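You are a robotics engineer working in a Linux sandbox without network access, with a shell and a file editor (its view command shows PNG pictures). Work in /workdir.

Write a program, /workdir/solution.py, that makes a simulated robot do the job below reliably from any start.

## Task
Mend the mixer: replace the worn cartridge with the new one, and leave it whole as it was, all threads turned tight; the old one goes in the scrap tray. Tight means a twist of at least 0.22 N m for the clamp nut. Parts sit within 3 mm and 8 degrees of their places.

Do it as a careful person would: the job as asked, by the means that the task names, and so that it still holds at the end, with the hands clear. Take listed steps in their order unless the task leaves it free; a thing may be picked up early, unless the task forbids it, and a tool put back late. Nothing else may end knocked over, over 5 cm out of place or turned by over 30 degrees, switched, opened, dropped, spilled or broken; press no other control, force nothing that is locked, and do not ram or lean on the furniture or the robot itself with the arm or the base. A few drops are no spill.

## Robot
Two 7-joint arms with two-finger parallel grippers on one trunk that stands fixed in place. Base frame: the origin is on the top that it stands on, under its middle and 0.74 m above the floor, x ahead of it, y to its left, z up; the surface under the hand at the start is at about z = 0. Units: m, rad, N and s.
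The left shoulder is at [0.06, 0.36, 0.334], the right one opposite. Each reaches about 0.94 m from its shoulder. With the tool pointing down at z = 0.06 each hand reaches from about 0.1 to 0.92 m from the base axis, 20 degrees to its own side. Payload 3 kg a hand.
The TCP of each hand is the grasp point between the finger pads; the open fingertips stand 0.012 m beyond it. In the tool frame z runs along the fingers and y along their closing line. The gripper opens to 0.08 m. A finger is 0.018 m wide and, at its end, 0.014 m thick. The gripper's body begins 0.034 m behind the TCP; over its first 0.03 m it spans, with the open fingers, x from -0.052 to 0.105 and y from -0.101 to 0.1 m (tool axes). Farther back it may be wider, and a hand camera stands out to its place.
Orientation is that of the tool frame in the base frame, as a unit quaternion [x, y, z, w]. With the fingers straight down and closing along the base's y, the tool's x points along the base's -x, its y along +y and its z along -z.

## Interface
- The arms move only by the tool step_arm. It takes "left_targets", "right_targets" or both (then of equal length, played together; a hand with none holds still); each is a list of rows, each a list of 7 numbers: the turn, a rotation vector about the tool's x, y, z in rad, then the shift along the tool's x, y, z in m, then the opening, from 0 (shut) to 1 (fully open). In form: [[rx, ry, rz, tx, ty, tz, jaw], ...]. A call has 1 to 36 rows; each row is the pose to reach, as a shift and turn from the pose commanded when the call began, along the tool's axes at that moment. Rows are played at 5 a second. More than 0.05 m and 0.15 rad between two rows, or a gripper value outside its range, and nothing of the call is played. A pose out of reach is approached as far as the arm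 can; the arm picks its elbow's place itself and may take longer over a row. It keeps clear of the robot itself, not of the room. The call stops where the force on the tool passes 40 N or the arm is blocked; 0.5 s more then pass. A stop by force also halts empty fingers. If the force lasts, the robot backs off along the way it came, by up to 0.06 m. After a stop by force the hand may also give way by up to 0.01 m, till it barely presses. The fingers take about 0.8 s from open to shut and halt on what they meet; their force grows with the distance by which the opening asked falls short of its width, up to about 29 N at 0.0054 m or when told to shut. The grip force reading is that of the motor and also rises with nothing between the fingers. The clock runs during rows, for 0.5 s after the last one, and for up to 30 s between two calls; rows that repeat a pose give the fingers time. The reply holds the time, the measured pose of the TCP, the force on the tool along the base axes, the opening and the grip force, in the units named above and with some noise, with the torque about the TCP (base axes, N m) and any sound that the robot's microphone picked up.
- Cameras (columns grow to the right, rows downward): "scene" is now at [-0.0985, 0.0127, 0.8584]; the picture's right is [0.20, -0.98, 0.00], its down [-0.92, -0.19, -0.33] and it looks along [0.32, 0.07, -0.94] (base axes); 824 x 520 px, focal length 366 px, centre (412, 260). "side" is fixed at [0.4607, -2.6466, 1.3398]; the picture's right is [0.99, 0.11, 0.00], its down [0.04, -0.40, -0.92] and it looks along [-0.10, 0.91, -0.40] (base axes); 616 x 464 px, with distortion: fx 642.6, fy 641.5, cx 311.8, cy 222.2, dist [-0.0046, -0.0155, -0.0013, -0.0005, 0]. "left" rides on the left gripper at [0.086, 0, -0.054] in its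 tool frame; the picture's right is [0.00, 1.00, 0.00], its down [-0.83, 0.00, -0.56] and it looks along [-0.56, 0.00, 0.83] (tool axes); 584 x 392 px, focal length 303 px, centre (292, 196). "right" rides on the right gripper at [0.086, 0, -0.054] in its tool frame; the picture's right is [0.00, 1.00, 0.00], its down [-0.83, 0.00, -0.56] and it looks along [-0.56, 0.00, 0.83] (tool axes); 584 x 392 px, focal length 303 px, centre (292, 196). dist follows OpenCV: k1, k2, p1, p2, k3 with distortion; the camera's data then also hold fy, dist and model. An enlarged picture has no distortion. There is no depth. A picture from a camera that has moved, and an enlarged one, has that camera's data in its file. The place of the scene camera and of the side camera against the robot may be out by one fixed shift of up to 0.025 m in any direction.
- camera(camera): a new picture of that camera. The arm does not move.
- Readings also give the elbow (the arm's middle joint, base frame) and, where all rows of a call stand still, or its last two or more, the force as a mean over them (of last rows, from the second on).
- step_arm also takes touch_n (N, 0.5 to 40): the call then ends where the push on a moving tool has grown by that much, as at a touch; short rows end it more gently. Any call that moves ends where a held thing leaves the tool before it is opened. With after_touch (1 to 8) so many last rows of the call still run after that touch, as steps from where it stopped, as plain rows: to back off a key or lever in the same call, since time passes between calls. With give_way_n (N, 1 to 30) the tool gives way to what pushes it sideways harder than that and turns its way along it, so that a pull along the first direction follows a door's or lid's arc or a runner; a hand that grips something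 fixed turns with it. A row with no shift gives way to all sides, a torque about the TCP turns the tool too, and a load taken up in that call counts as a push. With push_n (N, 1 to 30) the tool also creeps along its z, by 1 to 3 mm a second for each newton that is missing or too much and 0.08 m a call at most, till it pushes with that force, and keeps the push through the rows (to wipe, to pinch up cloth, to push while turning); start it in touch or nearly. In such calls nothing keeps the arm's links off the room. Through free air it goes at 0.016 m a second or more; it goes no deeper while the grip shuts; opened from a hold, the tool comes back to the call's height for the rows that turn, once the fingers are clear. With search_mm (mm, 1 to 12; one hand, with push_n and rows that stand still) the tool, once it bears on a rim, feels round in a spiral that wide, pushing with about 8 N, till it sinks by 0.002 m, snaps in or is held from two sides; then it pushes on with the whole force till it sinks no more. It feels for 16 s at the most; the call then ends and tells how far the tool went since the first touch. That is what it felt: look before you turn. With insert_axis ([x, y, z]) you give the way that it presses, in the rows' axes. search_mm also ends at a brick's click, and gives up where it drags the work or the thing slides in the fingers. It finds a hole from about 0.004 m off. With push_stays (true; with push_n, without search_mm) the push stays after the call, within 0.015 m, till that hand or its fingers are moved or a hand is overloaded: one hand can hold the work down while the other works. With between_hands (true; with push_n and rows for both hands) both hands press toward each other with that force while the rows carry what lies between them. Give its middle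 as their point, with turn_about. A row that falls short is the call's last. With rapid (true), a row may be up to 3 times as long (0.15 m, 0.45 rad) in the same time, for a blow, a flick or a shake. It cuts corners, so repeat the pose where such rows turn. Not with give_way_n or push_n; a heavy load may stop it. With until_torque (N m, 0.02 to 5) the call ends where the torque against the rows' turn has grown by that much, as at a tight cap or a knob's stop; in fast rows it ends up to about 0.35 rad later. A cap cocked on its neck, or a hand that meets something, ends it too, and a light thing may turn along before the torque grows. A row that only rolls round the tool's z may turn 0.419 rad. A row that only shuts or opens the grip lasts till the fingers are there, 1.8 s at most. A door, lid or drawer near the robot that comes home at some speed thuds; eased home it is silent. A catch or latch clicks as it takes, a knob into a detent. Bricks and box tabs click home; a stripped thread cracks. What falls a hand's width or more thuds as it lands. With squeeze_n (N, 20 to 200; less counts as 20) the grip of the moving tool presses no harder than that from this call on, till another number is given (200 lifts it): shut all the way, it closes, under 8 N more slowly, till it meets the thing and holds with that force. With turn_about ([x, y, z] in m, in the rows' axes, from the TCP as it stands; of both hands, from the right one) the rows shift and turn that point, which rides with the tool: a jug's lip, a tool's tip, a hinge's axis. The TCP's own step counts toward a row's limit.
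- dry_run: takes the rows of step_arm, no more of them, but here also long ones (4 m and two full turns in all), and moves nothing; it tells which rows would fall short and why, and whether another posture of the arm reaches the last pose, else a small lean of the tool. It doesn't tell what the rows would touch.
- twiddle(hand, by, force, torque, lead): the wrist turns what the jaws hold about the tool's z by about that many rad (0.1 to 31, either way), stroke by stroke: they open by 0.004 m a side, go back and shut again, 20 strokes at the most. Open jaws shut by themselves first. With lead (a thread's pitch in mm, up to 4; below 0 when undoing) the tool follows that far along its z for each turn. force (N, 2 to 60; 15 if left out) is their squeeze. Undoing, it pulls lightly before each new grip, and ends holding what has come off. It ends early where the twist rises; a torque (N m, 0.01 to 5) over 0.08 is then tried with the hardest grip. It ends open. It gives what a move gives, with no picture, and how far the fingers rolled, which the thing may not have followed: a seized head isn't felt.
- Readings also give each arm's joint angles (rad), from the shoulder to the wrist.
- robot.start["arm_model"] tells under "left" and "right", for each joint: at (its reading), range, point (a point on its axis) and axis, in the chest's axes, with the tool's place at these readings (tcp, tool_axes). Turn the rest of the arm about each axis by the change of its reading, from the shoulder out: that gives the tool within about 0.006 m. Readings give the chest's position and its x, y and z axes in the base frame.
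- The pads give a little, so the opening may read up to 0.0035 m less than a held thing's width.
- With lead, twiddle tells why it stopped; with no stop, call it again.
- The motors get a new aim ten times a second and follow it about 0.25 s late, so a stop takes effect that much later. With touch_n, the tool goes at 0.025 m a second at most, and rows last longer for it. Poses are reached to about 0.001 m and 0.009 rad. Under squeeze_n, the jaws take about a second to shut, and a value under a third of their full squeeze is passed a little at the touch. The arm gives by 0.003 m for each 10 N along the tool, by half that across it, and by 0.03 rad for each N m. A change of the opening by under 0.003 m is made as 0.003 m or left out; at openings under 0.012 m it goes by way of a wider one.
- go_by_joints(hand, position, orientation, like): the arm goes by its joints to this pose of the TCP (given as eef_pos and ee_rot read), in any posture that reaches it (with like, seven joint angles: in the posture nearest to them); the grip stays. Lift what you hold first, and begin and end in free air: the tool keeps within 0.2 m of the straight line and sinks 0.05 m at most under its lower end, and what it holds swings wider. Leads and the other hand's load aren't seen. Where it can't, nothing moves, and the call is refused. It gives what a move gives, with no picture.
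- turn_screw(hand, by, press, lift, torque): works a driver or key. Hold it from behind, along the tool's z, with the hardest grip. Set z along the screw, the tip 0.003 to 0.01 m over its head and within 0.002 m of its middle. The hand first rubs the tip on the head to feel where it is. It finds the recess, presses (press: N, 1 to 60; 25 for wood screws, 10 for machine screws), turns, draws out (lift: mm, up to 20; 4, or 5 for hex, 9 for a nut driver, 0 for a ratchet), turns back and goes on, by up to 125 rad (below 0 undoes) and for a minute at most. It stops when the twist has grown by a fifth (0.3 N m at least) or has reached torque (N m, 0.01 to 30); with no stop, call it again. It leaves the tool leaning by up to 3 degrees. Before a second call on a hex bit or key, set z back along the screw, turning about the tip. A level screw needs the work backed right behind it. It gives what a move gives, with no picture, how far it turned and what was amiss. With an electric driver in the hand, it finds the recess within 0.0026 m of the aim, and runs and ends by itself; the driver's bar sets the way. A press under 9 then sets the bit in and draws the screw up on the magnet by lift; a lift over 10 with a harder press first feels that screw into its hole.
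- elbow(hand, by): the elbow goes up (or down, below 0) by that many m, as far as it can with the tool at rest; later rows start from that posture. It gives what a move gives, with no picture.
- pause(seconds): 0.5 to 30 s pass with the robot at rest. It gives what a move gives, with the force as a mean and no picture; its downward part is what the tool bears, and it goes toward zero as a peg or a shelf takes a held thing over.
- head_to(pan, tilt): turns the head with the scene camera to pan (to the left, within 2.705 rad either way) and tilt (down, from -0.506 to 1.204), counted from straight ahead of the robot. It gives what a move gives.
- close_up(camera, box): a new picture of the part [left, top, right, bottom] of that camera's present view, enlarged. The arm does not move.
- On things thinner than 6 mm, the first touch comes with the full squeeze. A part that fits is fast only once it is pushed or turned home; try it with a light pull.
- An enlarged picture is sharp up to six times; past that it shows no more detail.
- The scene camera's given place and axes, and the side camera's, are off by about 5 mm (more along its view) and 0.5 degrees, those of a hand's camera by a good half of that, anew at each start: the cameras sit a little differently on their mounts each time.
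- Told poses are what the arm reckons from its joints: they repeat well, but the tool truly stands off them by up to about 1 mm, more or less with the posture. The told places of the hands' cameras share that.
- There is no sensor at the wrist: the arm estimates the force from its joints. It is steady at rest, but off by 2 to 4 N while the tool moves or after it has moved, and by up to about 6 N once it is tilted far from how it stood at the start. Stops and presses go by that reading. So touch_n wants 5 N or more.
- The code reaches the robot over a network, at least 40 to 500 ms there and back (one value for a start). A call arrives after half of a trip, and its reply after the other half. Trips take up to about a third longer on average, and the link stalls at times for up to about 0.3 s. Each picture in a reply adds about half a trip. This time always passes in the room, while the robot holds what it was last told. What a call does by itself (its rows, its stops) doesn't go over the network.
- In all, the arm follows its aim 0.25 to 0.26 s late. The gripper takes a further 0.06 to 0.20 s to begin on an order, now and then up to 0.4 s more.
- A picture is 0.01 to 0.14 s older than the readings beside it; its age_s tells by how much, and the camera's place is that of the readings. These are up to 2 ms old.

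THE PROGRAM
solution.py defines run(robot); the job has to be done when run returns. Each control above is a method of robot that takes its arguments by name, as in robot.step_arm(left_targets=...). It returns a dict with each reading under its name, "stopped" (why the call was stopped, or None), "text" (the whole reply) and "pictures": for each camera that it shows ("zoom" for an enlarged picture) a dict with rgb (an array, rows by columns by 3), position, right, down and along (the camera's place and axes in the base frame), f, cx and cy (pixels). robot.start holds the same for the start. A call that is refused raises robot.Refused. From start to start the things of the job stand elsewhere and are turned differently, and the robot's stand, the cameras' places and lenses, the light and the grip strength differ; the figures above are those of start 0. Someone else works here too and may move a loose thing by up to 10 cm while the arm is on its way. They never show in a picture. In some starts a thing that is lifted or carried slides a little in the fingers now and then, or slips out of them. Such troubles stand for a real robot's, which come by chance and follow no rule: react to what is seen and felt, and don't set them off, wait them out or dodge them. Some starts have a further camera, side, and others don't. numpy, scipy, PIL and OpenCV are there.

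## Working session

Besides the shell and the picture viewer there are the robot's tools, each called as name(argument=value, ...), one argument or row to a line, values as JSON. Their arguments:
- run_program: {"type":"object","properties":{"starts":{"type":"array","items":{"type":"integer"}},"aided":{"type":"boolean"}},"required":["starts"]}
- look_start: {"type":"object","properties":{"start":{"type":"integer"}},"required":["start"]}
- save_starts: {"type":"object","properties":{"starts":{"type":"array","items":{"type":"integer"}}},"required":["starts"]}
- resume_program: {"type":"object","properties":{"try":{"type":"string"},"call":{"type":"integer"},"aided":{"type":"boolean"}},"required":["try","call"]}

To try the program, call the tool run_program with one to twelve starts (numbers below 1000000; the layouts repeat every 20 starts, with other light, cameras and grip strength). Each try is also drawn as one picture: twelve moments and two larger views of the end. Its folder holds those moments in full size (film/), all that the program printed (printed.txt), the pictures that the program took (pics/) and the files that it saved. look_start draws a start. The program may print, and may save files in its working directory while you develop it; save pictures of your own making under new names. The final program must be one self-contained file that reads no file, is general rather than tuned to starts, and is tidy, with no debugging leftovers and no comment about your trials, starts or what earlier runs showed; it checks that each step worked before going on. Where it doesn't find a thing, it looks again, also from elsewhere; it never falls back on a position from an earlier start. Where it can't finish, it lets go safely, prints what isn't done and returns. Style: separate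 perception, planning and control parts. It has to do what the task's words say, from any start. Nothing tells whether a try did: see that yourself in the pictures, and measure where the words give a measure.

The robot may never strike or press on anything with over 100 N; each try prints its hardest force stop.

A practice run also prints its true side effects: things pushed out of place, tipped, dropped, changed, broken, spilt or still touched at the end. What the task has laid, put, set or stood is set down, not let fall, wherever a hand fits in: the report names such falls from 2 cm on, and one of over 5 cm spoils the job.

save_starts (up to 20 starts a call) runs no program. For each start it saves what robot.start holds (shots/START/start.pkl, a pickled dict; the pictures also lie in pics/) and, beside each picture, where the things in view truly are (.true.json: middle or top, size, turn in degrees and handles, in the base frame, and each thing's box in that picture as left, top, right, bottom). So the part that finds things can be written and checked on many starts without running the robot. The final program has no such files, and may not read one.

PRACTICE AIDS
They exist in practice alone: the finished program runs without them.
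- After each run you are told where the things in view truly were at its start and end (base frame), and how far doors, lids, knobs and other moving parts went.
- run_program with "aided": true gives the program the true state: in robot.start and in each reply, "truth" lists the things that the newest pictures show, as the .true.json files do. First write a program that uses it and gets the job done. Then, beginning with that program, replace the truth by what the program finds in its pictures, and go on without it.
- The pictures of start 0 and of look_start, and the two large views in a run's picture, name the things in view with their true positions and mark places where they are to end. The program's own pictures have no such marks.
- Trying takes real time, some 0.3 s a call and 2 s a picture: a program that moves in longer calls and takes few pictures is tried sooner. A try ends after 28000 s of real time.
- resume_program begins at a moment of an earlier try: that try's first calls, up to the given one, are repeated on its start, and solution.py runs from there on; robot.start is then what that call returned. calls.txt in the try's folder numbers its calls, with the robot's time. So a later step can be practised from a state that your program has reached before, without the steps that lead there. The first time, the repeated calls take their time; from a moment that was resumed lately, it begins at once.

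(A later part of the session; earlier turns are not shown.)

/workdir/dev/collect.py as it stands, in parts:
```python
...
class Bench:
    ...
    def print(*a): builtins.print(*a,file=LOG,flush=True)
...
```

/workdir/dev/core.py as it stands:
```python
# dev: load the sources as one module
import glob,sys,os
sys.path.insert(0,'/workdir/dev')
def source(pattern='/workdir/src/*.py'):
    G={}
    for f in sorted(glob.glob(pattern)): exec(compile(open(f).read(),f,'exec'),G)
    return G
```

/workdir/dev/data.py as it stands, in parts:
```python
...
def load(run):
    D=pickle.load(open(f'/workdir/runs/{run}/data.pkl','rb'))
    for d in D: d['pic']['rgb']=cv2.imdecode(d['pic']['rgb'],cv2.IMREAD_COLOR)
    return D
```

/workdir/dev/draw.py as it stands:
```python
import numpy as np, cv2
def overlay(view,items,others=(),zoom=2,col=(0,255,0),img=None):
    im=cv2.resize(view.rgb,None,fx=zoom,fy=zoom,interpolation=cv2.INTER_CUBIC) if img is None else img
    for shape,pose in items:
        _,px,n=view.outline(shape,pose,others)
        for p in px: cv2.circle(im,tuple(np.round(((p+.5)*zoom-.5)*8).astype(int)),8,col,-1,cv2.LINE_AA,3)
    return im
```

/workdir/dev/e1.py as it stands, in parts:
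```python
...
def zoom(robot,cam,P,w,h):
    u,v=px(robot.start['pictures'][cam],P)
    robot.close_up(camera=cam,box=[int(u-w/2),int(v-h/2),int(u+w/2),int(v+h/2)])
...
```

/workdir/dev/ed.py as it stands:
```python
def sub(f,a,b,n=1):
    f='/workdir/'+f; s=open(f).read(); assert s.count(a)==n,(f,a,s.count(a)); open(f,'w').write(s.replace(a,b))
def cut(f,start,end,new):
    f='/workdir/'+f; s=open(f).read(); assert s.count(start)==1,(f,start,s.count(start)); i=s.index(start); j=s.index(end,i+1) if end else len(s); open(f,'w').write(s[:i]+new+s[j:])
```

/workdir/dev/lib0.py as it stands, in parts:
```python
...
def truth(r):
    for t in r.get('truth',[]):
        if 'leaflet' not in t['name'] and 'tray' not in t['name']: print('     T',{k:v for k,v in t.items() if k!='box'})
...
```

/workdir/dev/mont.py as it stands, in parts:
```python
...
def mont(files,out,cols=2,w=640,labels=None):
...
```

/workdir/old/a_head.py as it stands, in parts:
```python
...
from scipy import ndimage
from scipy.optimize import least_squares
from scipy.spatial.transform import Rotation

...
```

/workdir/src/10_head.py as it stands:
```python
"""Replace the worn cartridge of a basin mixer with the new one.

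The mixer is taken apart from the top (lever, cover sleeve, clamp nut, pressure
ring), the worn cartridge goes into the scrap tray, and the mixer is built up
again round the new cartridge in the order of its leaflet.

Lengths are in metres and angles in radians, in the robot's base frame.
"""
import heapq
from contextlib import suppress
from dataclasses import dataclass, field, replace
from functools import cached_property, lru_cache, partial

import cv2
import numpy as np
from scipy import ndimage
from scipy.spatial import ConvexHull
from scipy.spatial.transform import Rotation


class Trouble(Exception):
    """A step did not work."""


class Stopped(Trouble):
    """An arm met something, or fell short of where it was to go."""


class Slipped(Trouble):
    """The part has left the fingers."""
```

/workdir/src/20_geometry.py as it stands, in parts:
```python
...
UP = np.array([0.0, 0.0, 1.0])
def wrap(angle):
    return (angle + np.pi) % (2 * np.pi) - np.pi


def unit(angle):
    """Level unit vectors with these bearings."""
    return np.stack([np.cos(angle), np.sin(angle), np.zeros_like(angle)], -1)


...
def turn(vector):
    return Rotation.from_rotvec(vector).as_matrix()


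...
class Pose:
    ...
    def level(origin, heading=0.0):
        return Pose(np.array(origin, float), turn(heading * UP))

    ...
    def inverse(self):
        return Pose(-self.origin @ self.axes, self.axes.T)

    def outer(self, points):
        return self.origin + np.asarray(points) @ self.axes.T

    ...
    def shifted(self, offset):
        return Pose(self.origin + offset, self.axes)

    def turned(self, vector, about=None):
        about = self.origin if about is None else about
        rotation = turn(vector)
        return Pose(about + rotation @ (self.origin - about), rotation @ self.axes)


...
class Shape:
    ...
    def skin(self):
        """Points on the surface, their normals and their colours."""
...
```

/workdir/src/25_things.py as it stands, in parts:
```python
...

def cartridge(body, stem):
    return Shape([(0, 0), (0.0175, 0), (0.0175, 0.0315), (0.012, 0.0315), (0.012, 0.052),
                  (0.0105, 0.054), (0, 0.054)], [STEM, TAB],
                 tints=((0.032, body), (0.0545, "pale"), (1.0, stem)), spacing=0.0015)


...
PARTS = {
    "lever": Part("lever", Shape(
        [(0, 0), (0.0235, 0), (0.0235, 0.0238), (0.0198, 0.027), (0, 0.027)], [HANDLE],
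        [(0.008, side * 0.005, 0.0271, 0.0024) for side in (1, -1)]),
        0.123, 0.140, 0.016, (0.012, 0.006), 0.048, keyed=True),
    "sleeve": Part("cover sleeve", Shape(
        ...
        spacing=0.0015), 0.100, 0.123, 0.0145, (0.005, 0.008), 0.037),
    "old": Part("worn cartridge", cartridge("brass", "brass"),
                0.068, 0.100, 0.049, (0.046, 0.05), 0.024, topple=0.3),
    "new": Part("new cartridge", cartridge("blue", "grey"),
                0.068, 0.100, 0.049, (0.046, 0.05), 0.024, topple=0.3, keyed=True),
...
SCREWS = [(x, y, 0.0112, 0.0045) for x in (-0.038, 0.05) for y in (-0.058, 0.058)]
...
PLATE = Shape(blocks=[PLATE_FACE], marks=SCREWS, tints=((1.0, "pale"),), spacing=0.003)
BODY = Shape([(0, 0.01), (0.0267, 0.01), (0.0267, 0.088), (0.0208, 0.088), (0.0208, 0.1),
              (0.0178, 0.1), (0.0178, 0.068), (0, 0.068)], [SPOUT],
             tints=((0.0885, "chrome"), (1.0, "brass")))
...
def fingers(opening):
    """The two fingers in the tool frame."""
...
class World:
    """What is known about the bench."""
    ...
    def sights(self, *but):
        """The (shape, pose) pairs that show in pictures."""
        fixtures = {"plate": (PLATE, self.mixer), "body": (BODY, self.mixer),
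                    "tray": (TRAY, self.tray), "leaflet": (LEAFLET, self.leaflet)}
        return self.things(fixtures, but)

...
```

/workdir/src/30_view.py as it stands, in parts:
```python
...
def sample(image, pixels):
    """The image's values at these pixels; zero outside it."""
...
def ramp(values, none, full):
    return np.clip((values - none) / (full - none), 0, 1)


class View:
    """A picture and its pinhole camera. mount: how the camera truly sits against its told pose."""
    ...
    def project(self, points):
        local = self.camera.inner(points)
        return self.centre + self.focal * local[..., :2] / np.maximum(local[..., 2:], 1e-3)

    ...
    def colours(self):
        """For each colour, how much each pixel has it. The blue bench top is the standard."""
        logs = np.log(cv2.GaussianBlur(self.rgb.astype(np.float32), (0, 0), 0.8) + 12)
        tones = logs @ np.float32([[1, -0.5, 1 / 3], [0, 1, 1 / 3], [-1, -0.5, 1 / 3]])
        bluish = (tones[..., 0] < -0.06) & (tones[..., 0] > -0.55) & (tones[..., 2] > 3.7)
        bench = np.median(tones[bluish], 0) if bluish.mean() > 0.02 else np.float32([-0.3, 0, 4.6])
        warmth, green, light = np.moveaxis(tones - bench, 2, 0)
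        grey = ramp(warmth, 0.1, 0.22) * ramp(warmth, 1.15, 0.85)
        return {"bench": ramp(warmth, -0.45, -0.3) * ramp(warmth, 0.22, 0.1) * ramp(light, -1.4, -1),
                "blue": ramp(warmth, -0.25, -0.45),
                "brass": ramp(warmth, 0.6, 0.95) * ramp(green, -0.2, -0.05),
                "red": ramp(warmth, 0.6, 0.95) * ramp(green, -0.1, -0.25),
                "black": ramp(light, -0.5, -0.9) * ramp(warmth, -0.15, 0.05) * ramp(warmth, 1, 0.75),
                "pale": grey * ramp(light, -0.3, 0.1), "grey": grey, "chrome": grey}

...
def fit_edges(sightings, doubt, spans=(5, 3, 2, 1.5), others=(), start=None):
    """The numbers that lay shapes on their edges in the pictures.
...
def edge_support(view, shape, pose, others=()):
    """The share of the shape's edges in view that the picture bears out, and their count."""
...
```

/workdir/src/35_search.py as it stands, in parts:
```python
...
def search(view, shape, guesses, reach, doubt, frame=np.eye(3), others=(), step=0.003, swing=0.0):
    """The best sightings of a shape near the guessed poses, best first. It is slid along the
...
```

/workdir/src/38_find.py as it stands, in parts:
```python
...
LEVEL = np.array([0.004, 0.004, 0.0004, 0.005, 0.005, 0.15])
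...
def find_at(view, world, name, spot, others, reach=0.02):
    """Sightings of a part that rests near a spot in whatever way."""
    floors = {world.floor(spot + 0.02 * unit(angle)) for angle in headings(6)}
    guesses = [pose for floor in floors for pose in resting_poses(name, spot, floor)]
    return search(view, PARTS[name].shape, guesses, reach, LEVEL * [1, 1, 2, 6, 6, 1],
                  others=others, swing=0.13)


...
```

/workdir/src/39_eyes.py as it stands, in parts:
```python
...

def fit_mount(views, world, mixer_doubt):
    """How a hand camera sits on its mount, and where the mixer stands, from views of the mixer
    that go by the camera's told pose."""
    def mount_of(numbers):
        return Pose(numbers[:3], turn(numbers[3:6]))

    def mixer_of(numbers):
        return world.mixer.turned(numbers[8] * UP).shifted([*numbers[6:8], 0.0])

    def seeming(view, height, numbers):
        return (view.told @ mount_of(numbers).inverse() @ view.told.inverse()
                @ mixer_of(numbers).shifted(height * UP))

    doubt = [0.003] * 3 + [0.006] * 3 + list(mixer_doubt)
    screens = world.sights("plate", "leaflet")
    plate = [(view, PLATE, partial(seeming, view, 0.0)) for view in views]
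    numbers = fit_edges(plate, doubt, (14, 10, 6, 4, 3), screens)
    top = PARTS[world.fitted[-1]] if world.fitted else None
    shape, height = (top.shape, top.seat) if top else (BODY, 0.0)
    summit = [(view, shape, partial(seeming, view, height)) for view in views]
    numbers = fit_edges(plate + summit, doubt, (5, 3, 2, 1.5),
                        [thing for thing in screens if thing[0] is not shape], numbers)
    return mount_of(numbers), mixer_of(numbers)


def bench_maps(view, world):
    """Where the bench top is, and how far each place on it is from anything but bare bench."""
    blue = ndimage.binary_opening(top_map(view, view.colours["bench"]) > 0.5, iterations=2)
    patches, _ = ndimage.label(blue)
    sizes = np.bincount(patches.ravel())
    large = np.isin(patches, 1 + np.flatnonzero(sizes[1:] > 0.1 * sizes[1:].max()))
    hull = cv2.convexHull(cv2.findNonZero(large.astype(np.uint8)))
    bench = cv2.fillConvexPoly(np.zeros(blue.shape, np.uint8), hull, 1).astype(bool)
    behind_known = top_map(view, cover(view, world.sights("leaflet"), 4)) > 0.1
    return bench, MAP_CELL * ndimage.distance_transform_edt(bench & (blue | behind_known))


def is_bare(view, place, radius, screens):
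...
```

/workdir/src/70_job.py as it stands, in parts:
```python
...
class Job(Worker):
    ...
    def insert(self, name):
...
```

```bash
cd /workdir && cat > dev/rec.py <<'E'
# dev: load recorded perception calls
import pickle,json,glob,os,numpy as np,sys
from PIL import Image
sys.path.insert(0,'/workdir/dev')
from core import source
G=source(); globals().update({k:v for k,v in G.items() if not k.startswith('__')})
np.set_printoptions(suppress=True,precision=1,linewidth=200)
class Run:
    def __init__(s,name):
        s.d='/workdir/runs/'+name; s.rec=pickle.load(open(s.d+'/rec.pkl','rb'))
        s.pics=[(f[:-5]+'.png',json.load(open(f))) for f in sorted(glob.glob(s.d+'/pics/*zoom.json'))]
    def pic(s,origin,centre,focal,n):
        c=[(i,f,j) for i,(f,j) in enumerate(s.pics) if np.abs(np.array(j['position'])-origin).max()<2e-4 and abs(j['cx']-.5-centre[0])<.11 and abs(j['cy']-.5-centre[1])<.11 and abs(j['f']-focal)<.11]
        assert c,'no pic'
        i,f,j=c[0]; return dict(j,rgb=np.array(Image.open(f).convert('RGB'))),f
    def live(s,x,n=0):
        if isinstance(x,tuple) and x and isinstance(x[0],str):
            if x[0]=='Pose': return Pose(x[1],x[2])
            if x[0]=='View':
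                p,f=s.pic(x[1],x[2],x[3],n); v=View(p); v.camera=s.live(x[4]); v.told=s.live(x[5]); v.file=f; return v
            if x[0]=='World': return World(**{k:s.live(v) for k,v in x[1].items()})
            if x[0]=='Shape':
                if isinstance(x[1],float): return fingers(round(x[1],4))
                return PARTS[x[1]].shape if x[1] in PARTS else G[x[1]]
        if isinstance(x,dict): return {k:s.live(v) for k,v in x.items()}
        if isinstance(x,list): return [s.live(v) for v in x]
        return x
    def calls(s,fn):
        for r in s.rec:
            if r['fn']==fn: yield r['n'],s.live(r['args']),r['truth']
def true_pose(n,truth):
    t=truth.get(n)
    if not t or 'centre' not in t or t['tilt']>8: return None
    h=np.radians(t['yaw']-90)
    return Pose.level(np.array([*t['centre'][:2],t['foot_top_z'][0]])-unit(h)*{'lever':.0298,'new':.0015,'old':.0015}.get(n,0),h)
E
cat > dev/t_cal.py <<'E'
from rec import *
from draw import overlay; from mont import mont
r=Run(sys.argv[1])
n,(views,world,doubt),truth=next(r.calls('fit_mount'))
print('start',world.mixer.origin*1000,np.degrees(world.mixer.heading))
mount,mixer=fit_mount(views,world,doubt)
print(mount.origin*1000,Rotation.from_matrix(mount.axes).as_rotvec()*1000,mixer.origin*1000)
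ims=[]
for v in views:
    v.camera=v.told@mount
    print(edge_support(v,PLATE,mixer,world.sights('plate')),edge_support(v,PARTS['lever'].shape,mixer.shifted(.123*UP),[]))
    ims.append(overlay(v,[(PLATE,mixer),(PARTS['lever'].shape,mixer.shifted(.123*UP))],[(BODY,mixer)]))
mont(ims,'/tmp/o.png',2,1000)
E
cd dev && python3 t_cal.py 022_start13
```

```text
start [286.9 151.5  -0. ] 179.99230841283094
[ 1.6  0.3 -1.2] [2.3 2.1 0.5] [284.6 152.3   0. ]
(0.9128634761066475, 111) (0.530248455061326, 298)
(0.4700016948767392, 150) (0.2739065372180259, 299)
(0.3471169790117647, 123) (0.15901851213112025, 310)
```

View /tmp/o.png

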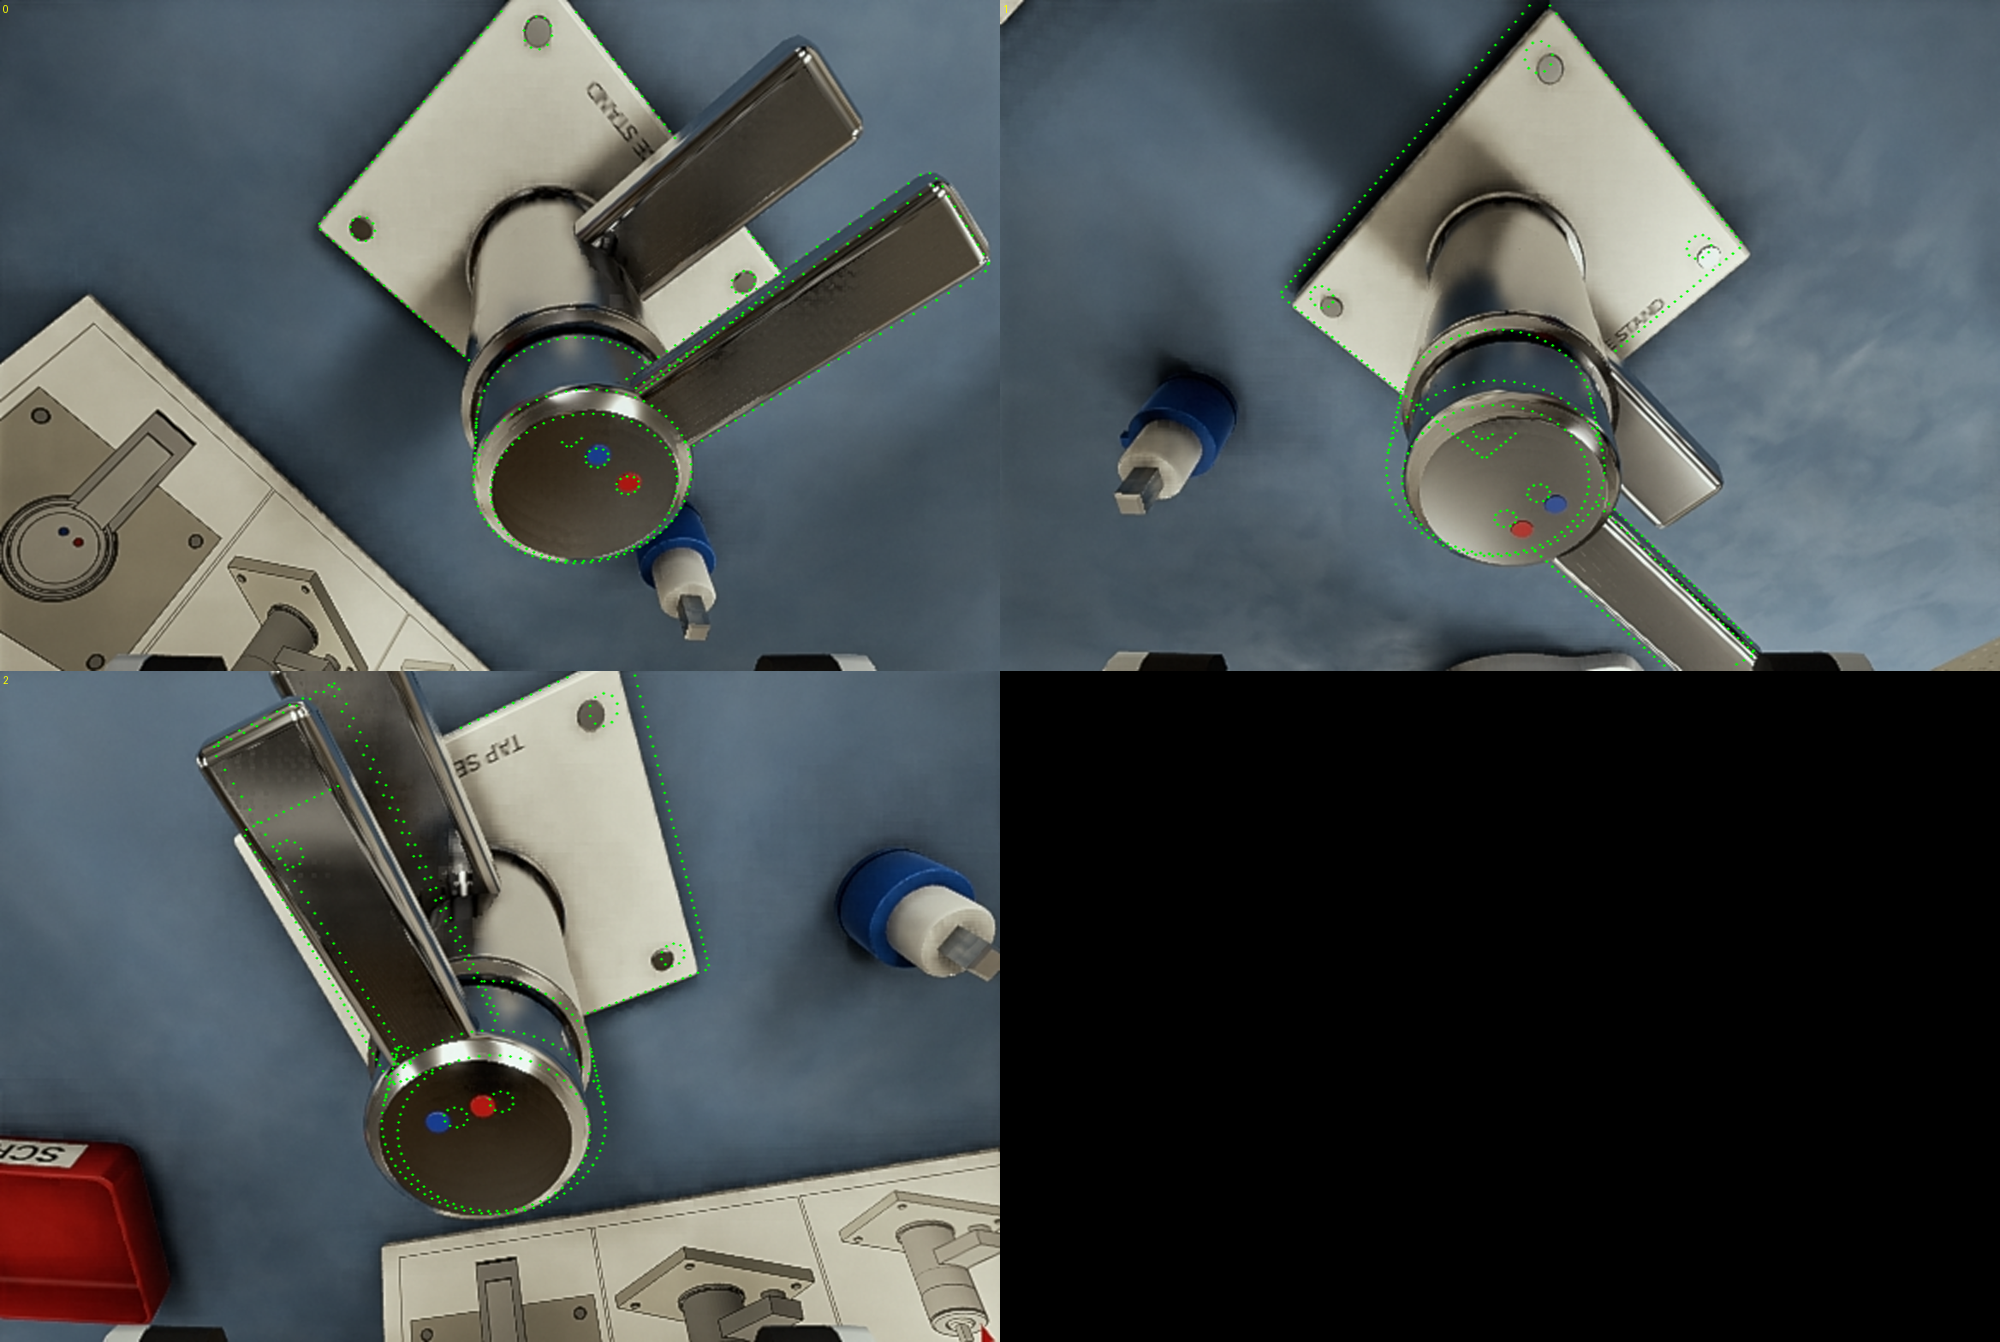

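```bash
cd /workdir && python3 - <<'E'
import sys; sys.path.insert(0,'dev')
from ed import *
cut('src/39_eyes.py','def fit_mount','def bench_maps','''def fit_mount(views, world, mixer_doubt):
    """How a hand camera sits on its mount and where the mixer stands, from views of the mixer
    that go by the camera's told pose; and how well the worst of the views bears that out."""
    def mount_of(numbers):
        return Pose(numbers[:3], turn(numbers[3:6]))

    def mixer_of(numbers):
        return world.mixer.turned(numbers[8] * UP).shifted([*numbers[6:8], 0.0])

    def seeming(index, height, numbers):
        told, wobble = views[index].told, numbers[9:].reshape(-1, 3)[index]
        return (told @ mount_of(numbers).inverse() @ told.inverse()
                @ mixer_of(numbers).shifted(height * UP + wobble))

    def misses(numbers):
        pixels = [view.project(seeming(index, 0.0, numbers).outer(corners))
                  - view.project(plates[index].outer(corners)) for index, view in enumerate(views)]
        return np.r_[numbers / doubt, np.ravel(pixels) / 4]

    doubt = np.r_[[0.003, 0.003, 0.005], [0.006] * 3, mixer_doubt, [0.0004] * 3 * len(views)]
    screens, corners = world.sights("plate", "leaflet"), np.array(SCREWS)[:, :3]
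    plates = [search(view, PLATE, [world.mixer], 0.02, LEVEL * [1, 1, 10, 1, 1, 0.2],
                     others=screens)[0].pose for view in views]
    numbers = least_squares(misses, 0 * doubt, x_scale=doubt).x
    sightings = [(view, PLATE, partial(seeming, index, 0.0)) for index, view in enumerate(views)]
    numbers = fit_edges(sightings, doubt, (6, 4, 3), screens, numbers)
    top = PARTS[world.fitted[-1]] if world.fitted else None
    shape, height = (top.shape, top.seat) if top else (BODY, 0.0)
    sightings += [(view, shape, partial(seeming, index, height)) for index, view in enumerate(views)]
    numbers = fit_edges(sightings, doubt, (5, 3, 2, 1.5),
                        [thing for thing in screens if thing[0] is not shape], numbers)
    support = min(edge_support(view, PLATE, seeming(index, 0.0, numbers), screens)[0]
                  for index, view in enumerate(views))
    return mount_of(numbers), mixer_of(numbers), support


''')
sub('src/10_head.py','from scipy.spatial import ConvexHull','from scipy.optimize import least_squares\nfrom scipy.spatial import ConvexHull')
E
cat > dev/t_cal.py <<'E'
from rec import *
import time
from draw import overlay; from mont import mont
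for d in sorted(glob.glob('/workdir/runs/'+sys.argv[1])):
  r=Run(os.path.basename(d))
  for n,(views,world,doubt),truth in r.calls('fit_mount'):
    t=time.time(); mount,mixer,sup=fit_mount(views,world,doubt)
    true=np.round((mixer.origin-[.032,0,0])/.05)*.05+[.032,0,0]
    for v in views: v.camera=v.told@mount
    print(os.path.basename(d),len(views),mount.origin*1000,Rotation.from_matrix(mount.axes).as_rotvec()*1000,'ERR',(mixer.origin-true)*1000,'sup %.2f'%sup,np.array([edge_support(v,PLATE,mixer,world.sights('plate','leaflet'))[0] for v in views])*100,'%.1fs'%(time.time()-t))
E
cd dev && python3 t_cal.py '022_*'
```

```text
022_start1 3 [1.6 1.8 2.5] [ 4.   1.1 -0.7] ERR [0.8 0.4 0. ] sup 0.83 [91.  81.4 86.7] 0.5s
022_start1 2 [ 0.6  0.5 10.7] [-1.1 -0.6 -3.8] ERR [0.7 0.3 0. ] sup 0.52 [48.2 24.1] 0.7s
022_start10 3 [-0.9 -0.3  5.8] [4.2 0.4 1.3] ERR [-0.9 -0.1  0. ] sup 0.78 [85.  80.1 79.7] 0.8s
022_start11 3 [3.2 1.8 0.6] [7.3 4.4 1.3] ERR [0.5 0.2 0. ] sup 0.83 [75.3 84.1 86.6] 0.7s
022_start13 3 [ 1.5 -1.2 -2.2] [8.4 3.7 1.3] ERR [-0.1 -0.3  0. ] sup 0.77 [83.1 82.1 79.8] 1.0s
022_start13 2 [ 4.  -0.6 -2.8] [-2.3 -2.2  3.9] ERR [2.6 2.3 0. ] sup 0.46 [46.4 78.8] 0.5s
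022_start15 3 [ 0.2  1.3 -4.2] [ 2.1 -0.5 -0.6] ERR [-0.2  0.6  0. ] sup 0.89 [90.2 88.3 88.7] 0.8s
022_start15 2 [0.1 1.3 4.4] [ 3.5 -4.5 -2.5] ERR [-0.2  0.6  0. ] sup 0.82 [79.6 88.1] 0.5s
022_start17 3 [-3.9 -3.4  2.5] [ 0.6 -5.2 -1.9] ERR [-0.1 -0.3  0. ] sup 0.82 [75.5 83.7 72.8] 0.8s
022_start18 3 [1.7 1.6 5.6] [7.4 2.  1. ] ERR [-0.5  0.2  0. ] sup 0.83 [90.1 83.5 84.4] 0.6s
022_start19 3 [-0.1  1.8  9. ] [6.7 1.6 1.2] ERR [ 0.1 -0.3  0. ] sup 0.82 [89.3 87.6 85.2] 0.5s
022_start19 2 [ 1.1 -0.1  1.5] [4.6 3.7 3.5] ERR [ 0.1 -0.3  0. ] sup 0.80 [66.1 78.4] 0.3s
022_start2 3 [-0.3 -0.3  0.2] [ 5.5 -4.2 -2.9] ERR [ 0.3 -0.1  0. ] sup 0.82 [88.2 80.4 85. ] 0.4s
022_start7 3 [1.8 0.2 0.4] [ 1.4 -1.7 -1.5] ERR [-0.2  0.6  0. ] sup 0.87 [88.9 87.1 89.4] 0.5s
022_start8 3 [-2.5  0.   1.5] [5.6 1.7 2.3] ERR [0.4 0.7 0. ] sup 0.82 [83.  82.2 88.8] 0.5s
022_start8 2 [-0.8  2.6  1.9] [ 9.3  5.6 -1. ] ERR [0.4 0.6 0. ] sup 0.86 [66.1 74.7] 0.4s
022_start9 3 [0.9 1.9 2. ] [5.8 1.3 0.6] ERR [ 0.4 -0.7  0. ] sup 0.86 [87.5 85.9 88.7] 0.4s
022_start9 2 [-1.1 -1.6 -2.7] [ 0.6 -4.1 -1.7] ERR [ 0.4 -0.7  0. ] sup 0.83 [68.6 73.5] 0.3s
```

```bash
cd /workdir && cat > dev/t_cal2.py <<'E'
from rec import *
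from draw import overlay; from mont import mont
r=Run(sys.argv[1])
n,(views,world,doubt),truth=list(r.calls('fit_mount'))[int(sys.argv[2])]
mount,mixer,s=fit_mount(views,world,doubt)
ims=[]
for v in views:
    v.camera=v.told@mount; print(v.told.origin*1000,v.told.axes[:,2]*100)
    ims.append(overlay(v,[(PLATE,mixer),(BODY,mixer)],[(BODY,mixer)]))
n,(v,name,pose,scr),truth=[c for c in r.calls('find_again') if c[0]>n][0]
ims.append(overlay(v,[(PARTS[name].shape,pose)],[]))
mont(ims,'/tmp/o.png',2,900)
E
cd dev && python3 t_cal2.py 022_start1 1
```

```text
[279.5 126.5 293.8] [-39.6 -39.9 -82.7]
[ 97.4  51.6 294.2] [ 56.3  -0.3 -82.7]
```

View /tmp/o.png

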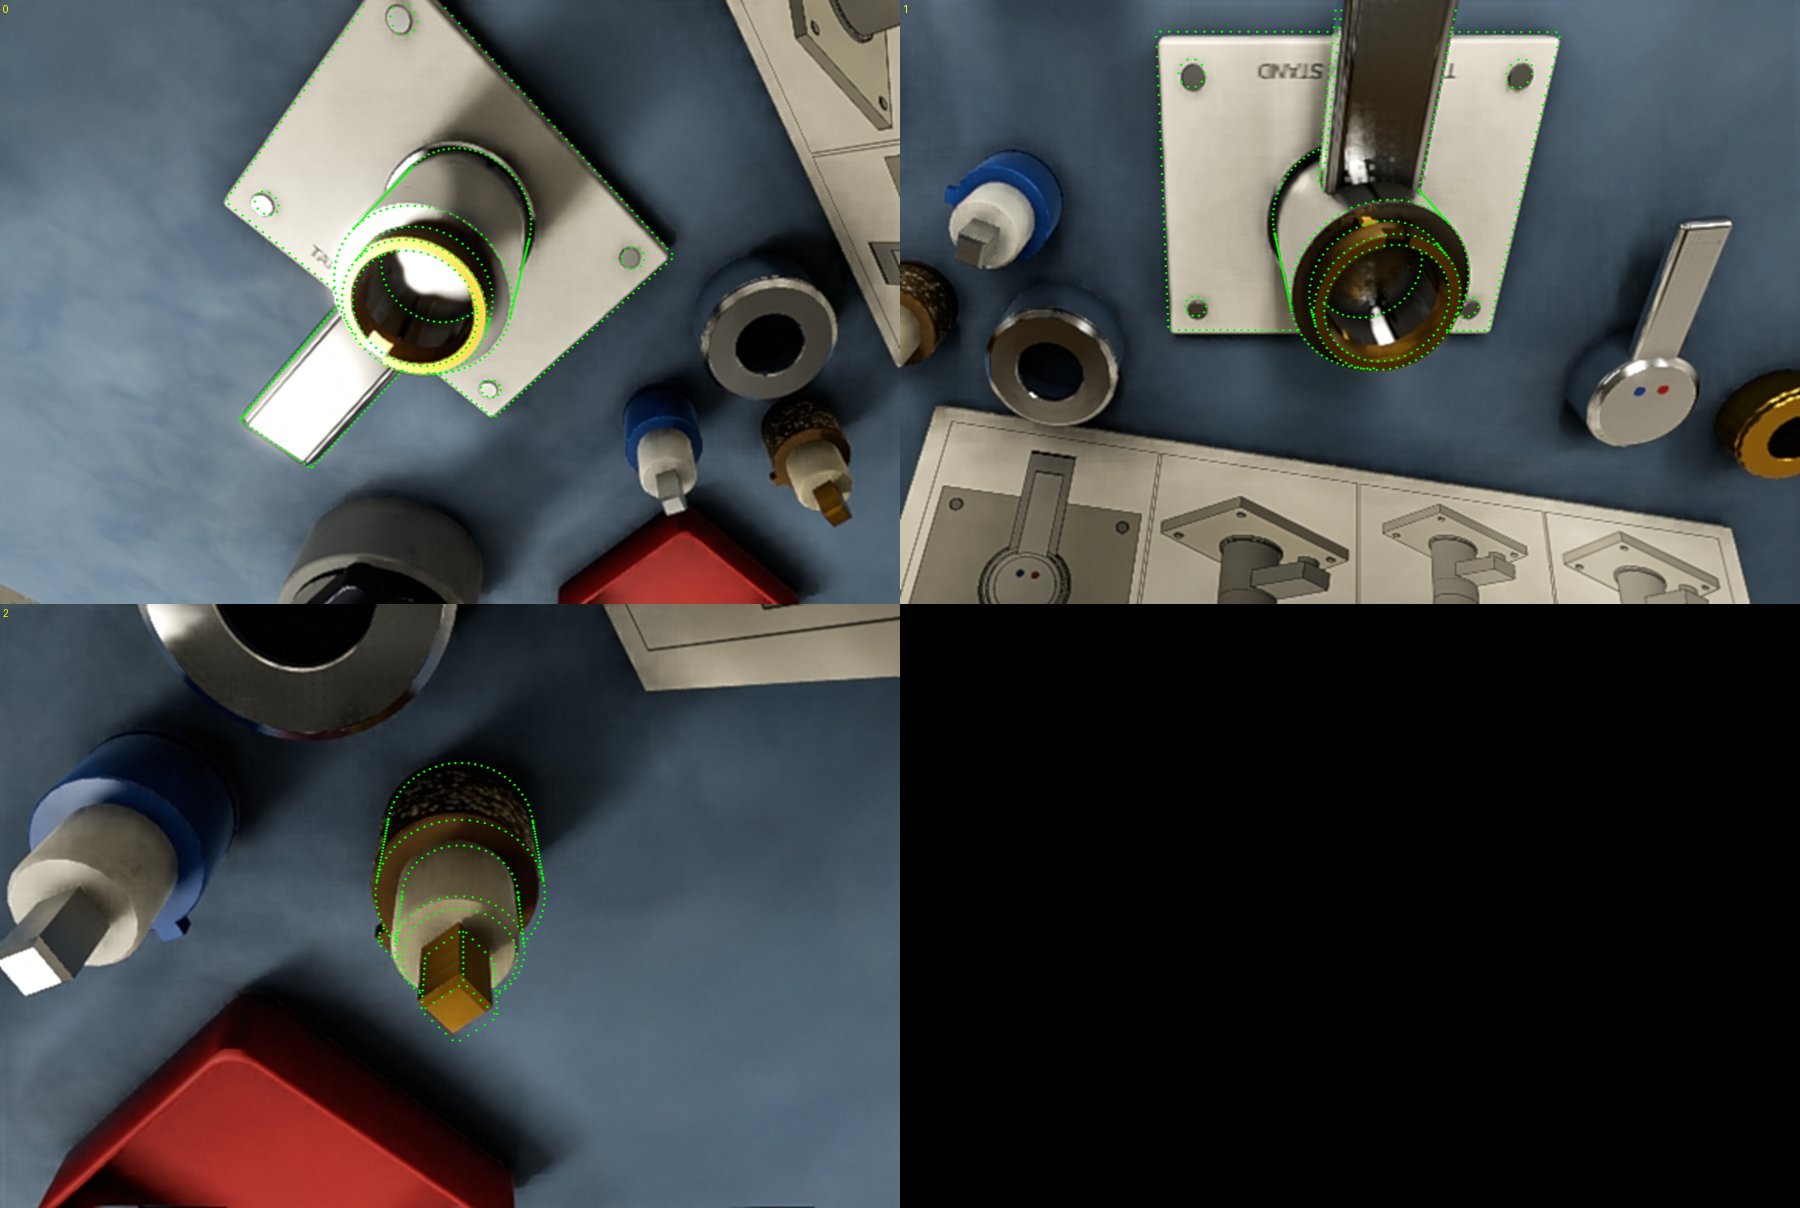

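```bash
cd /workdir && cat > dev/t_merit.py <<'E'
from rec import *
import collections
S=collections.defaultdict(list)
for d in sorted(glob.glob('/workdir/runs/'+sys.argv[1])):
  r=Run(os.path.basename(d)); seen=collections.Counter()
  for n,a,truth in r.calls('find_again'):
    v,name,pose,scr=a[:4]; seen[name]+=1
    if seen[name]>4: continue
    s=search(v,PARTS[name].shape,[pose],.012,LEVEL*[1,1,2,2,2,1],others=scr,swing=.13)[0]
    t=true_pose(name,truth); ok=t is not None and np.linalg.norm(t.origin-s.pose.origin)<.005
    cols={c:float(sample(v.colours[c],v.project(p)).mean()) for c,p in v.skin(PARTS[name].shape,s.pose,scr).items()}
    S[name,ok].append((s.merit,s.edges,s.colour,os.path.basename(d)[4:],n,cols))
for k in sorted(S):
    m=np.array([x[:3] for x in S[k]]); print(k,len(m),'merit pct',np.percentile(m[:,0],[0,10,50,100])*100,'edges',np.percentile(m[:,1],[0,10,50])*100,'col',np.percentile(m[:,2],[0,10,50])*100)
    for x in sorted(S[k],key=lambda x:x[0]*(1 if k[1] else -1))[:3]: print('      ',x[3],x[4],np.array(x[:3])*100,{str(c):round(v,2) for c,v in x[5].items()})
E
cd dev && time python3 t_merit.py '022_*'
```

```text
('lever', np.True_) 22 merit pct [44.9 45.6 52.8 59.6] edges [44.9 45.6 52.8] col [ 98.5  99.1 100. ]
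       start15 432 [44.9 44.9 99.9] {'chrome': 1.0}
       start8 56 [ 45.2  45.2 100. ] {'chrome': 0.99}
       start15 71 [45.4 45.4 99.9] {'chrome': 1.0}
('new', np.True_) 15 merit pct [47.5 56.1 61.5 68.7] edges [50.  56.1 61.5] col [72.7 82.2 92.5]
       start18 161 [47.5 50.  72.7] {'pale': 0.51, 'grey': 1.0, 'blue': 0.77}
       start19 164 [55.3 55.3 84.3] {'pale': 0.91, 'grey': 1.0, 'blue': 0.73}
       start11 145 [57.2 57.2 80.9] {'pale': 0.72, 'grey': 0.97, 'blue': 0.78}
('nut', np.True_) 34 merit pct [40.2 48.9 54.3 60.7] edges [40.2 49.1 54.3] col [73.8 84.2 95. ]
       start7 75 [ 40.2  40.2 100. ] {'brass': 1.0}
       start8 107 [48.2 48.2 83.6] {'brass': 0.83}
       start11 92 [48.6 48.6 84.2] {'brass': 0.85}
('old', np.True_) 16 merit pct [28.8 31.8 58.1 66.3] edges [46.8 50.4 59. ] col [42.3 43.8 81.5]
       start1 168 [28.8 46.8 42.3] {'brass': 0.51, 'pale': 0.32}
       start1 182 [31.3 49.3 44.2] {'brass': 0.51, 'pale': 0.34}
       start1 154 [32.3 51.4 43.5] {'brass': 0.53, 'pale': 0.34}
('ring', np.True_) 21 merit pct [45.9 48.6 61.5 70.8] edges [45.9 48.6 61.5] col [80.1 86.9 98.9]
       start19 112 [ 45.9  45.9 100. ] {'black': 1.0}
       start1 112 [48.1 48.1 99.2] {'black': 0.99}
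       start19 203 [ 48.6  48.6 100. ] {'black': 1.0}
('sleeve', np.True_) 23 merit pct [45.7 46.7 53.3 62.1] edges [45.7 46.7 53.3] col [ 91.8  95.1 100. ]
       start10 60 [ 45.7  45.7 100. ] {'chrome': 1.0}
       start8 75 [ 45.8  45.8 100. ] {'chrome': 1.0}
       start8 257 [ 46.4  46.4 100. ] {'chrome': 1.0}
real	0m19.269s
user	0m17.163s
sys	0m1.029s
```

```bash
cd /workdir && python3 - <<'E'
import sys; sys.path.insert(0,'dev')
from ed import *
sub('src/25_things.py','tints=((0.032, body), (0.0545, "pale"), (1.0, stem))','tints=((0.031, side), (0.032, shoulder), (0.0545, "grey"), (1.0, stem))')
sub('src/25_things.py','def cartridge(body, stem):','def cartridge(side, shoulder, stem):')
sub('src/25_things.py','cartridge("brass", "brass")','cartridge("furred", "brass", "brass")')
sub('src/25_things.py','cartridge("blue", "grey")','cartridge("blue", "blue", "grey")')
sub('src/30_view.py','''                "red": ramp''','''                "furred": ramp(warmth, 0.15, 0.4) * ramp(green, -0.2, -0.05) * ramp(light, 0.6, 0.2),
                "red": ramp''')
E
cat > dev/t_fp.py <<'E'
from rec import *
import collections
S=collections.defaultdict(list)
for d in sorted(glob.glob('/workdir/runs/'+sys.argv[1])):
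  r=Run(os.path.basename(d)); seen=collections.Counter()
  for n,a,truth in r.calls('find_again'):
    v,name,pose,scr=a[:4]; seen[name]+=1
    if seen[name]>1: continue
    t=true_pose(name,truth)
    if t is None: continue
    tag=os.path.basename(d)[4:]+':%d'%n
    for other in PARTS:
        best={}
        for s in find_at(v,World(),other,t.outer(PARTS[name].shape.middle),scr):
            k=int(round(s.pose.tilt/(np.pi/2))); best.setdefault(k,s.merit)
        for k,m in best.items(): S[name,other,k].append(m)
for k in sorted(S):
    m=np.array(S[k])
    if m.max()>.22: print('is',k[0],'as',k[1],'quarter',k[2],len(m),np.percentile(m,[0,50,100])*100)
E
cd dev && time python3 t_merit.py '022_*' | grep -A3 -E "old|new"; time python3 t_fp.py '022_*'
```

```text
('new', np.True_) 15 merit pct [50.1 56.1 62.8 68.7] edges [50.1 56.1 62.8] col [86.1 87.8 93.2]
       start18 161 [50.1 50.1 88.1] {'grey': 1.0, 'blue': 0.76}
       start19 164 [55.3 55.3 86.1] {'grey': 1.0, 'blue': 0.73}
       start11 145 [57.2 57.2 89. ] {'grey': 0.98, 'blue': 0.78}
--
('old', np.True_) 16 merit pct [46.8 50.4 59.  66.2] edges [46.8 50.4 59. ] col [79.6 81.3 91.1]
       start1 168 [46.8 46.8 93.6] {'grey': 0.94, 'furred': 0.9, 'brass': 0.97}
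       start1 182 [49.3 49.3 92.5] {'grey': 0.94, 'furred': 0.89, 'brass': 0.96}
       start1 154 [51.4 51.4 94.1] {'grey': 0.95, 'furred': 0.91, 'brass': 0.98}
is lever as lever quarter 0 12 [50.1 55.3 59.6]
is lever as lever quarter 1 8 [11.8 20.3 26.8]
is lever as lever quarter 2 12 [39.3 48.7 53.6]
is lever as ring quarter 1 12 [15.4 28.7 71.3]
is lever as sleeve quarter 1 12 [17.1 28.7 39.1]
is new as new quarter 0 10 [49.6 62.5 68.7]
is new as old quarter 0 10 [25.8 32.1 40.1]
is nut as lever quarter 2 12 [ 2.  17.6 25.4]
is nut as old quarter 1 12 [16.4 18.1 27.1]
is nut as sleeve quarter 0 12 [14.  17.2 23.6]
is old as new quarter 0 9 [20.8 22.8 38. ]
is old as nut quarter 1 9 [19.4 20.8 22.7]
is old as old quarter 0 9 [38.2 42.7 67.6]
is ring as ring quarter 0 11 [46.2 59.3 71.9]
is sleeve as sleeve quarter 0 12 [45.  53.7 60.8]
is sleeve as sleeve quarter 2 12 [27.6 29.6 34.7]
real	0m19.040s
user	0m17.893s
sys	0m0.709s

real	4m11.271s
user	3m55.791s
sys	0m2.704s
```

```bash
cd /workdir && cat > dev/t_hand.py <<'E'
from rec import *
import collections
S=collections.defaultdict(list)
M={}
_b=G['best_of']
def b(s,l): M['m']=s[0].merit; M['s']=s[0]; return _b(s,l)
G['best_of']=b
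for d in sorted(glob.glob('/workdir/runs/'+sys.argv[1])):
  r=Run(os.path.basename(d)); seen=collections.Counter()
  if 'start13' in d: continue
  for n,a,truth in r.calls('find_in_hand'):
    v,name,tool,held,scr=a; seen[name]+=1
    if seen[name]>5 or (len(sys.argv)>2 and name not in sys.argv[2:]): continue
    t=true_pose(name,truth)
    if t is None or truth[name]['at']<n-1: continue
    h=G['find_in_hand'](v,name,tool,held,scr)
    est=tool@(h or held)
    S[name].append((M['m'],h is not None,(est.origin-t.origin)@tool.axes*1000,((tool@held).origin-t.origin)@tool.axes*1000,os.path.basename(d)[4:],n,np.degrees(est.tilt)-truth[name]['tilt'],np.degrees(wrap(est.heading-t.heading))))
for k in sorted(S):
    m=np.array([x[0] for x in S[k]]); e=np.array([x[2] for x in S[k]]); e0=np.array([x[3] for x in S[k]])
    print(k,len(m),'unseen',sum(not x[1] for x in S[k]),'merit',np.percentile(m,[0,10,50,100])*100,'err mean',e.mean(0),'sd',e.std(0),'max',np.abs(e).max(0),'| prior sd',e0.std(0))
    for x in sorted(S[k],key=lambda x:-np.linalg.norm(x[2]))[:4]: print('      ',x[4],x[5],'m%.2f'%x[0],x[1],x[2],'prior',x[3],'dtilt %.1f dh %.1f'%x[6:8])
E
cd dev && time python3 t_hand.py '022_*'
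```

```text
lever 47 unseen 3 merit [38.7 41.9 46.  56.7] err mean [-1.5 -0.1  0.8] sd [1.  0.6 0.6] max [4.2 1.5 2. ] | prior sd [1.1 0.5 0.6]
       start17 305 m0.46 True [-4.2 -0.3  1.7] prior [-3.5 -0.1  1.5] dtilt -0.3 dh 0.1
       start17 302 m0.46 True [-3.5  0.4  1.8] prior [0.6 0.4 0.3] dtilt 1.2 dh 0.1
       start15 439 m0.41 True [-2.8  0.5  2. ] prior [-0.6  0.5  0.6] dtilt 0.5 dh 0.3
       start15 442 m0.44 True [-2.7 -0.2  1.5] prior [-1.7 -0.1  1.3] dtilt -0.6 dh -0.7
new 22 unseen 1 merit [38.  47.  51.2 62.1] err mean [-1.1  0.   0.4] sd [0.9 0.4 0.6] max [2.6 1.  1.6] | prior sd [0.6 0.5 0.5]
       start8 196 m0.51 True [-2.6  0.3  0.8] prior [-0.6  0.3 -0.3] dtilt 1.2 dh 1.0
       start18 168 m0.55 True [-2.   0.5  1.5] prior [-0.4  0.2  1. ] dtilt 1.0 dh -1.3
       start19 190 m0.47 True [-2.  -0.5  1. ] prior [-0.3 -0.6  0.4] dtilt 1.2 dh 0.7
       start11 152 m0.51 True [-2.1 -0.3  0.9] prior [-0.6  0.4 -0.2] dtilt 1.3 dh -0.1
nut 38 unseen 0 merit [40.9 45.3 52.5 58.9] err mean [-0.5 -0.1  0.4] sd [0.6 0.5 0.4] max [2.  1.2 1.7] | prior sd [0.7 0.5 0.4]
       start8 102 m0.49 True [-2.   0.8  0.9] prior [-1.1  0.7  0.7] dtilt 0.3 dh 136.9
       start10 197 m0.53 True [0.4 0.2 1.7] prior [1.3 0.2 0.6] dtilt 0.5 dh -46.0
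       start15 390 m0.57 True [-1.2 -0.2  1.1] prior [-0.2 -0.4  0.5] dtilt 0.4 dh -72.2
       start15 263 m0.52 True [-1.1  0.6  1.1] prior [ 0.2  0.7 -0.5] dtilt 1.3 dh -69.2
old 23 unseen 4 merit [23.8 32.1 48.5 57. ] err mean [-1.5 -0.   0.1] sd [1.3 0.5 0.7] max [6.6 1.1 2.4] | prior sd [1.3 0.5 0.6]
       start17 132 m0.50 True [-6.6  0.3 -2.4] prior [-6.3  0.1 -2.2] dtilt 1.6 dh -0.4
       start8 141 m0.41 True [-2.7  1.1  0.5] prior [-1.1  0.9 -0.4] dtilt 0.8 dh 0.4
       start11 127 m0.47 True [-2.3 -0.   0.3] prior [-0.6 -0.2 -0.3] dtilt 1.0 dh 0.4
       start15 306 m0.54 True [-2.1  0.2  0.2] prior [-0.4  0.  -0.5] dtilt 1.2 dh 0.6
ring 39 unseen 3 merit [38.3 41.4 45.6 66.2] err mean [-0.6 -0.   0.7] sd [0.6 0.4 0.6] max [1.7 0.8 1.9] | prior sd [0.7 0.4 0.7]
       start10 177 m0.42 True [-1.   0.4  1.7] prior [0.7 0.3 0. ] dtilt 0.5 dh 6.9
       start17 107 m0.46 True [-1.3 -0.5  1.5] prior [-0.4 -0.6  0.7] dtilt 0.5 dh -0.2
       start10 102 m0.43 True [0.2 0.6 1.9] prior [1.  0.4 0.6] dtilt 0.8 dh 0.1
       start15 282 m0.47 True [-1.1 -0.2  1.6] prior [-1.1 -0.2  0.3] dtilt 0.5 dh 4.9
sleeve 43 unseen 0 merit [43.5 46.2 51.2 58.3] err mean [0.3 0.1 0.1] sd [0.5 0.5 0.5] max [1.3 1.2 1.2] | prior sd [0.6 0.5 1.5]
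       start10 225 m0.44 True [0.5 1.  1.2] prior [0.9 0.8 0.4] dtilt 0.2 dh 4.1
       start10 55 m0.46 True [1.3 0.7 0.4] prior [1.1 0.8 0.6] dtilt 0.3 dh 0.5
       start7 51 m0.50 True [-0.9  0.5  1. ] prior [-0.6  0.4  0.8] dtilt 0.2 dh -0.1
       start9 55 m0.51 True [ 0.9 -1.  -0.1] prior [ 1.2 -0.8  0.2] dtilt 0.6 dh -0.4
real	0m31.533s
user	0m27.991s
sys	0m1.686s
```

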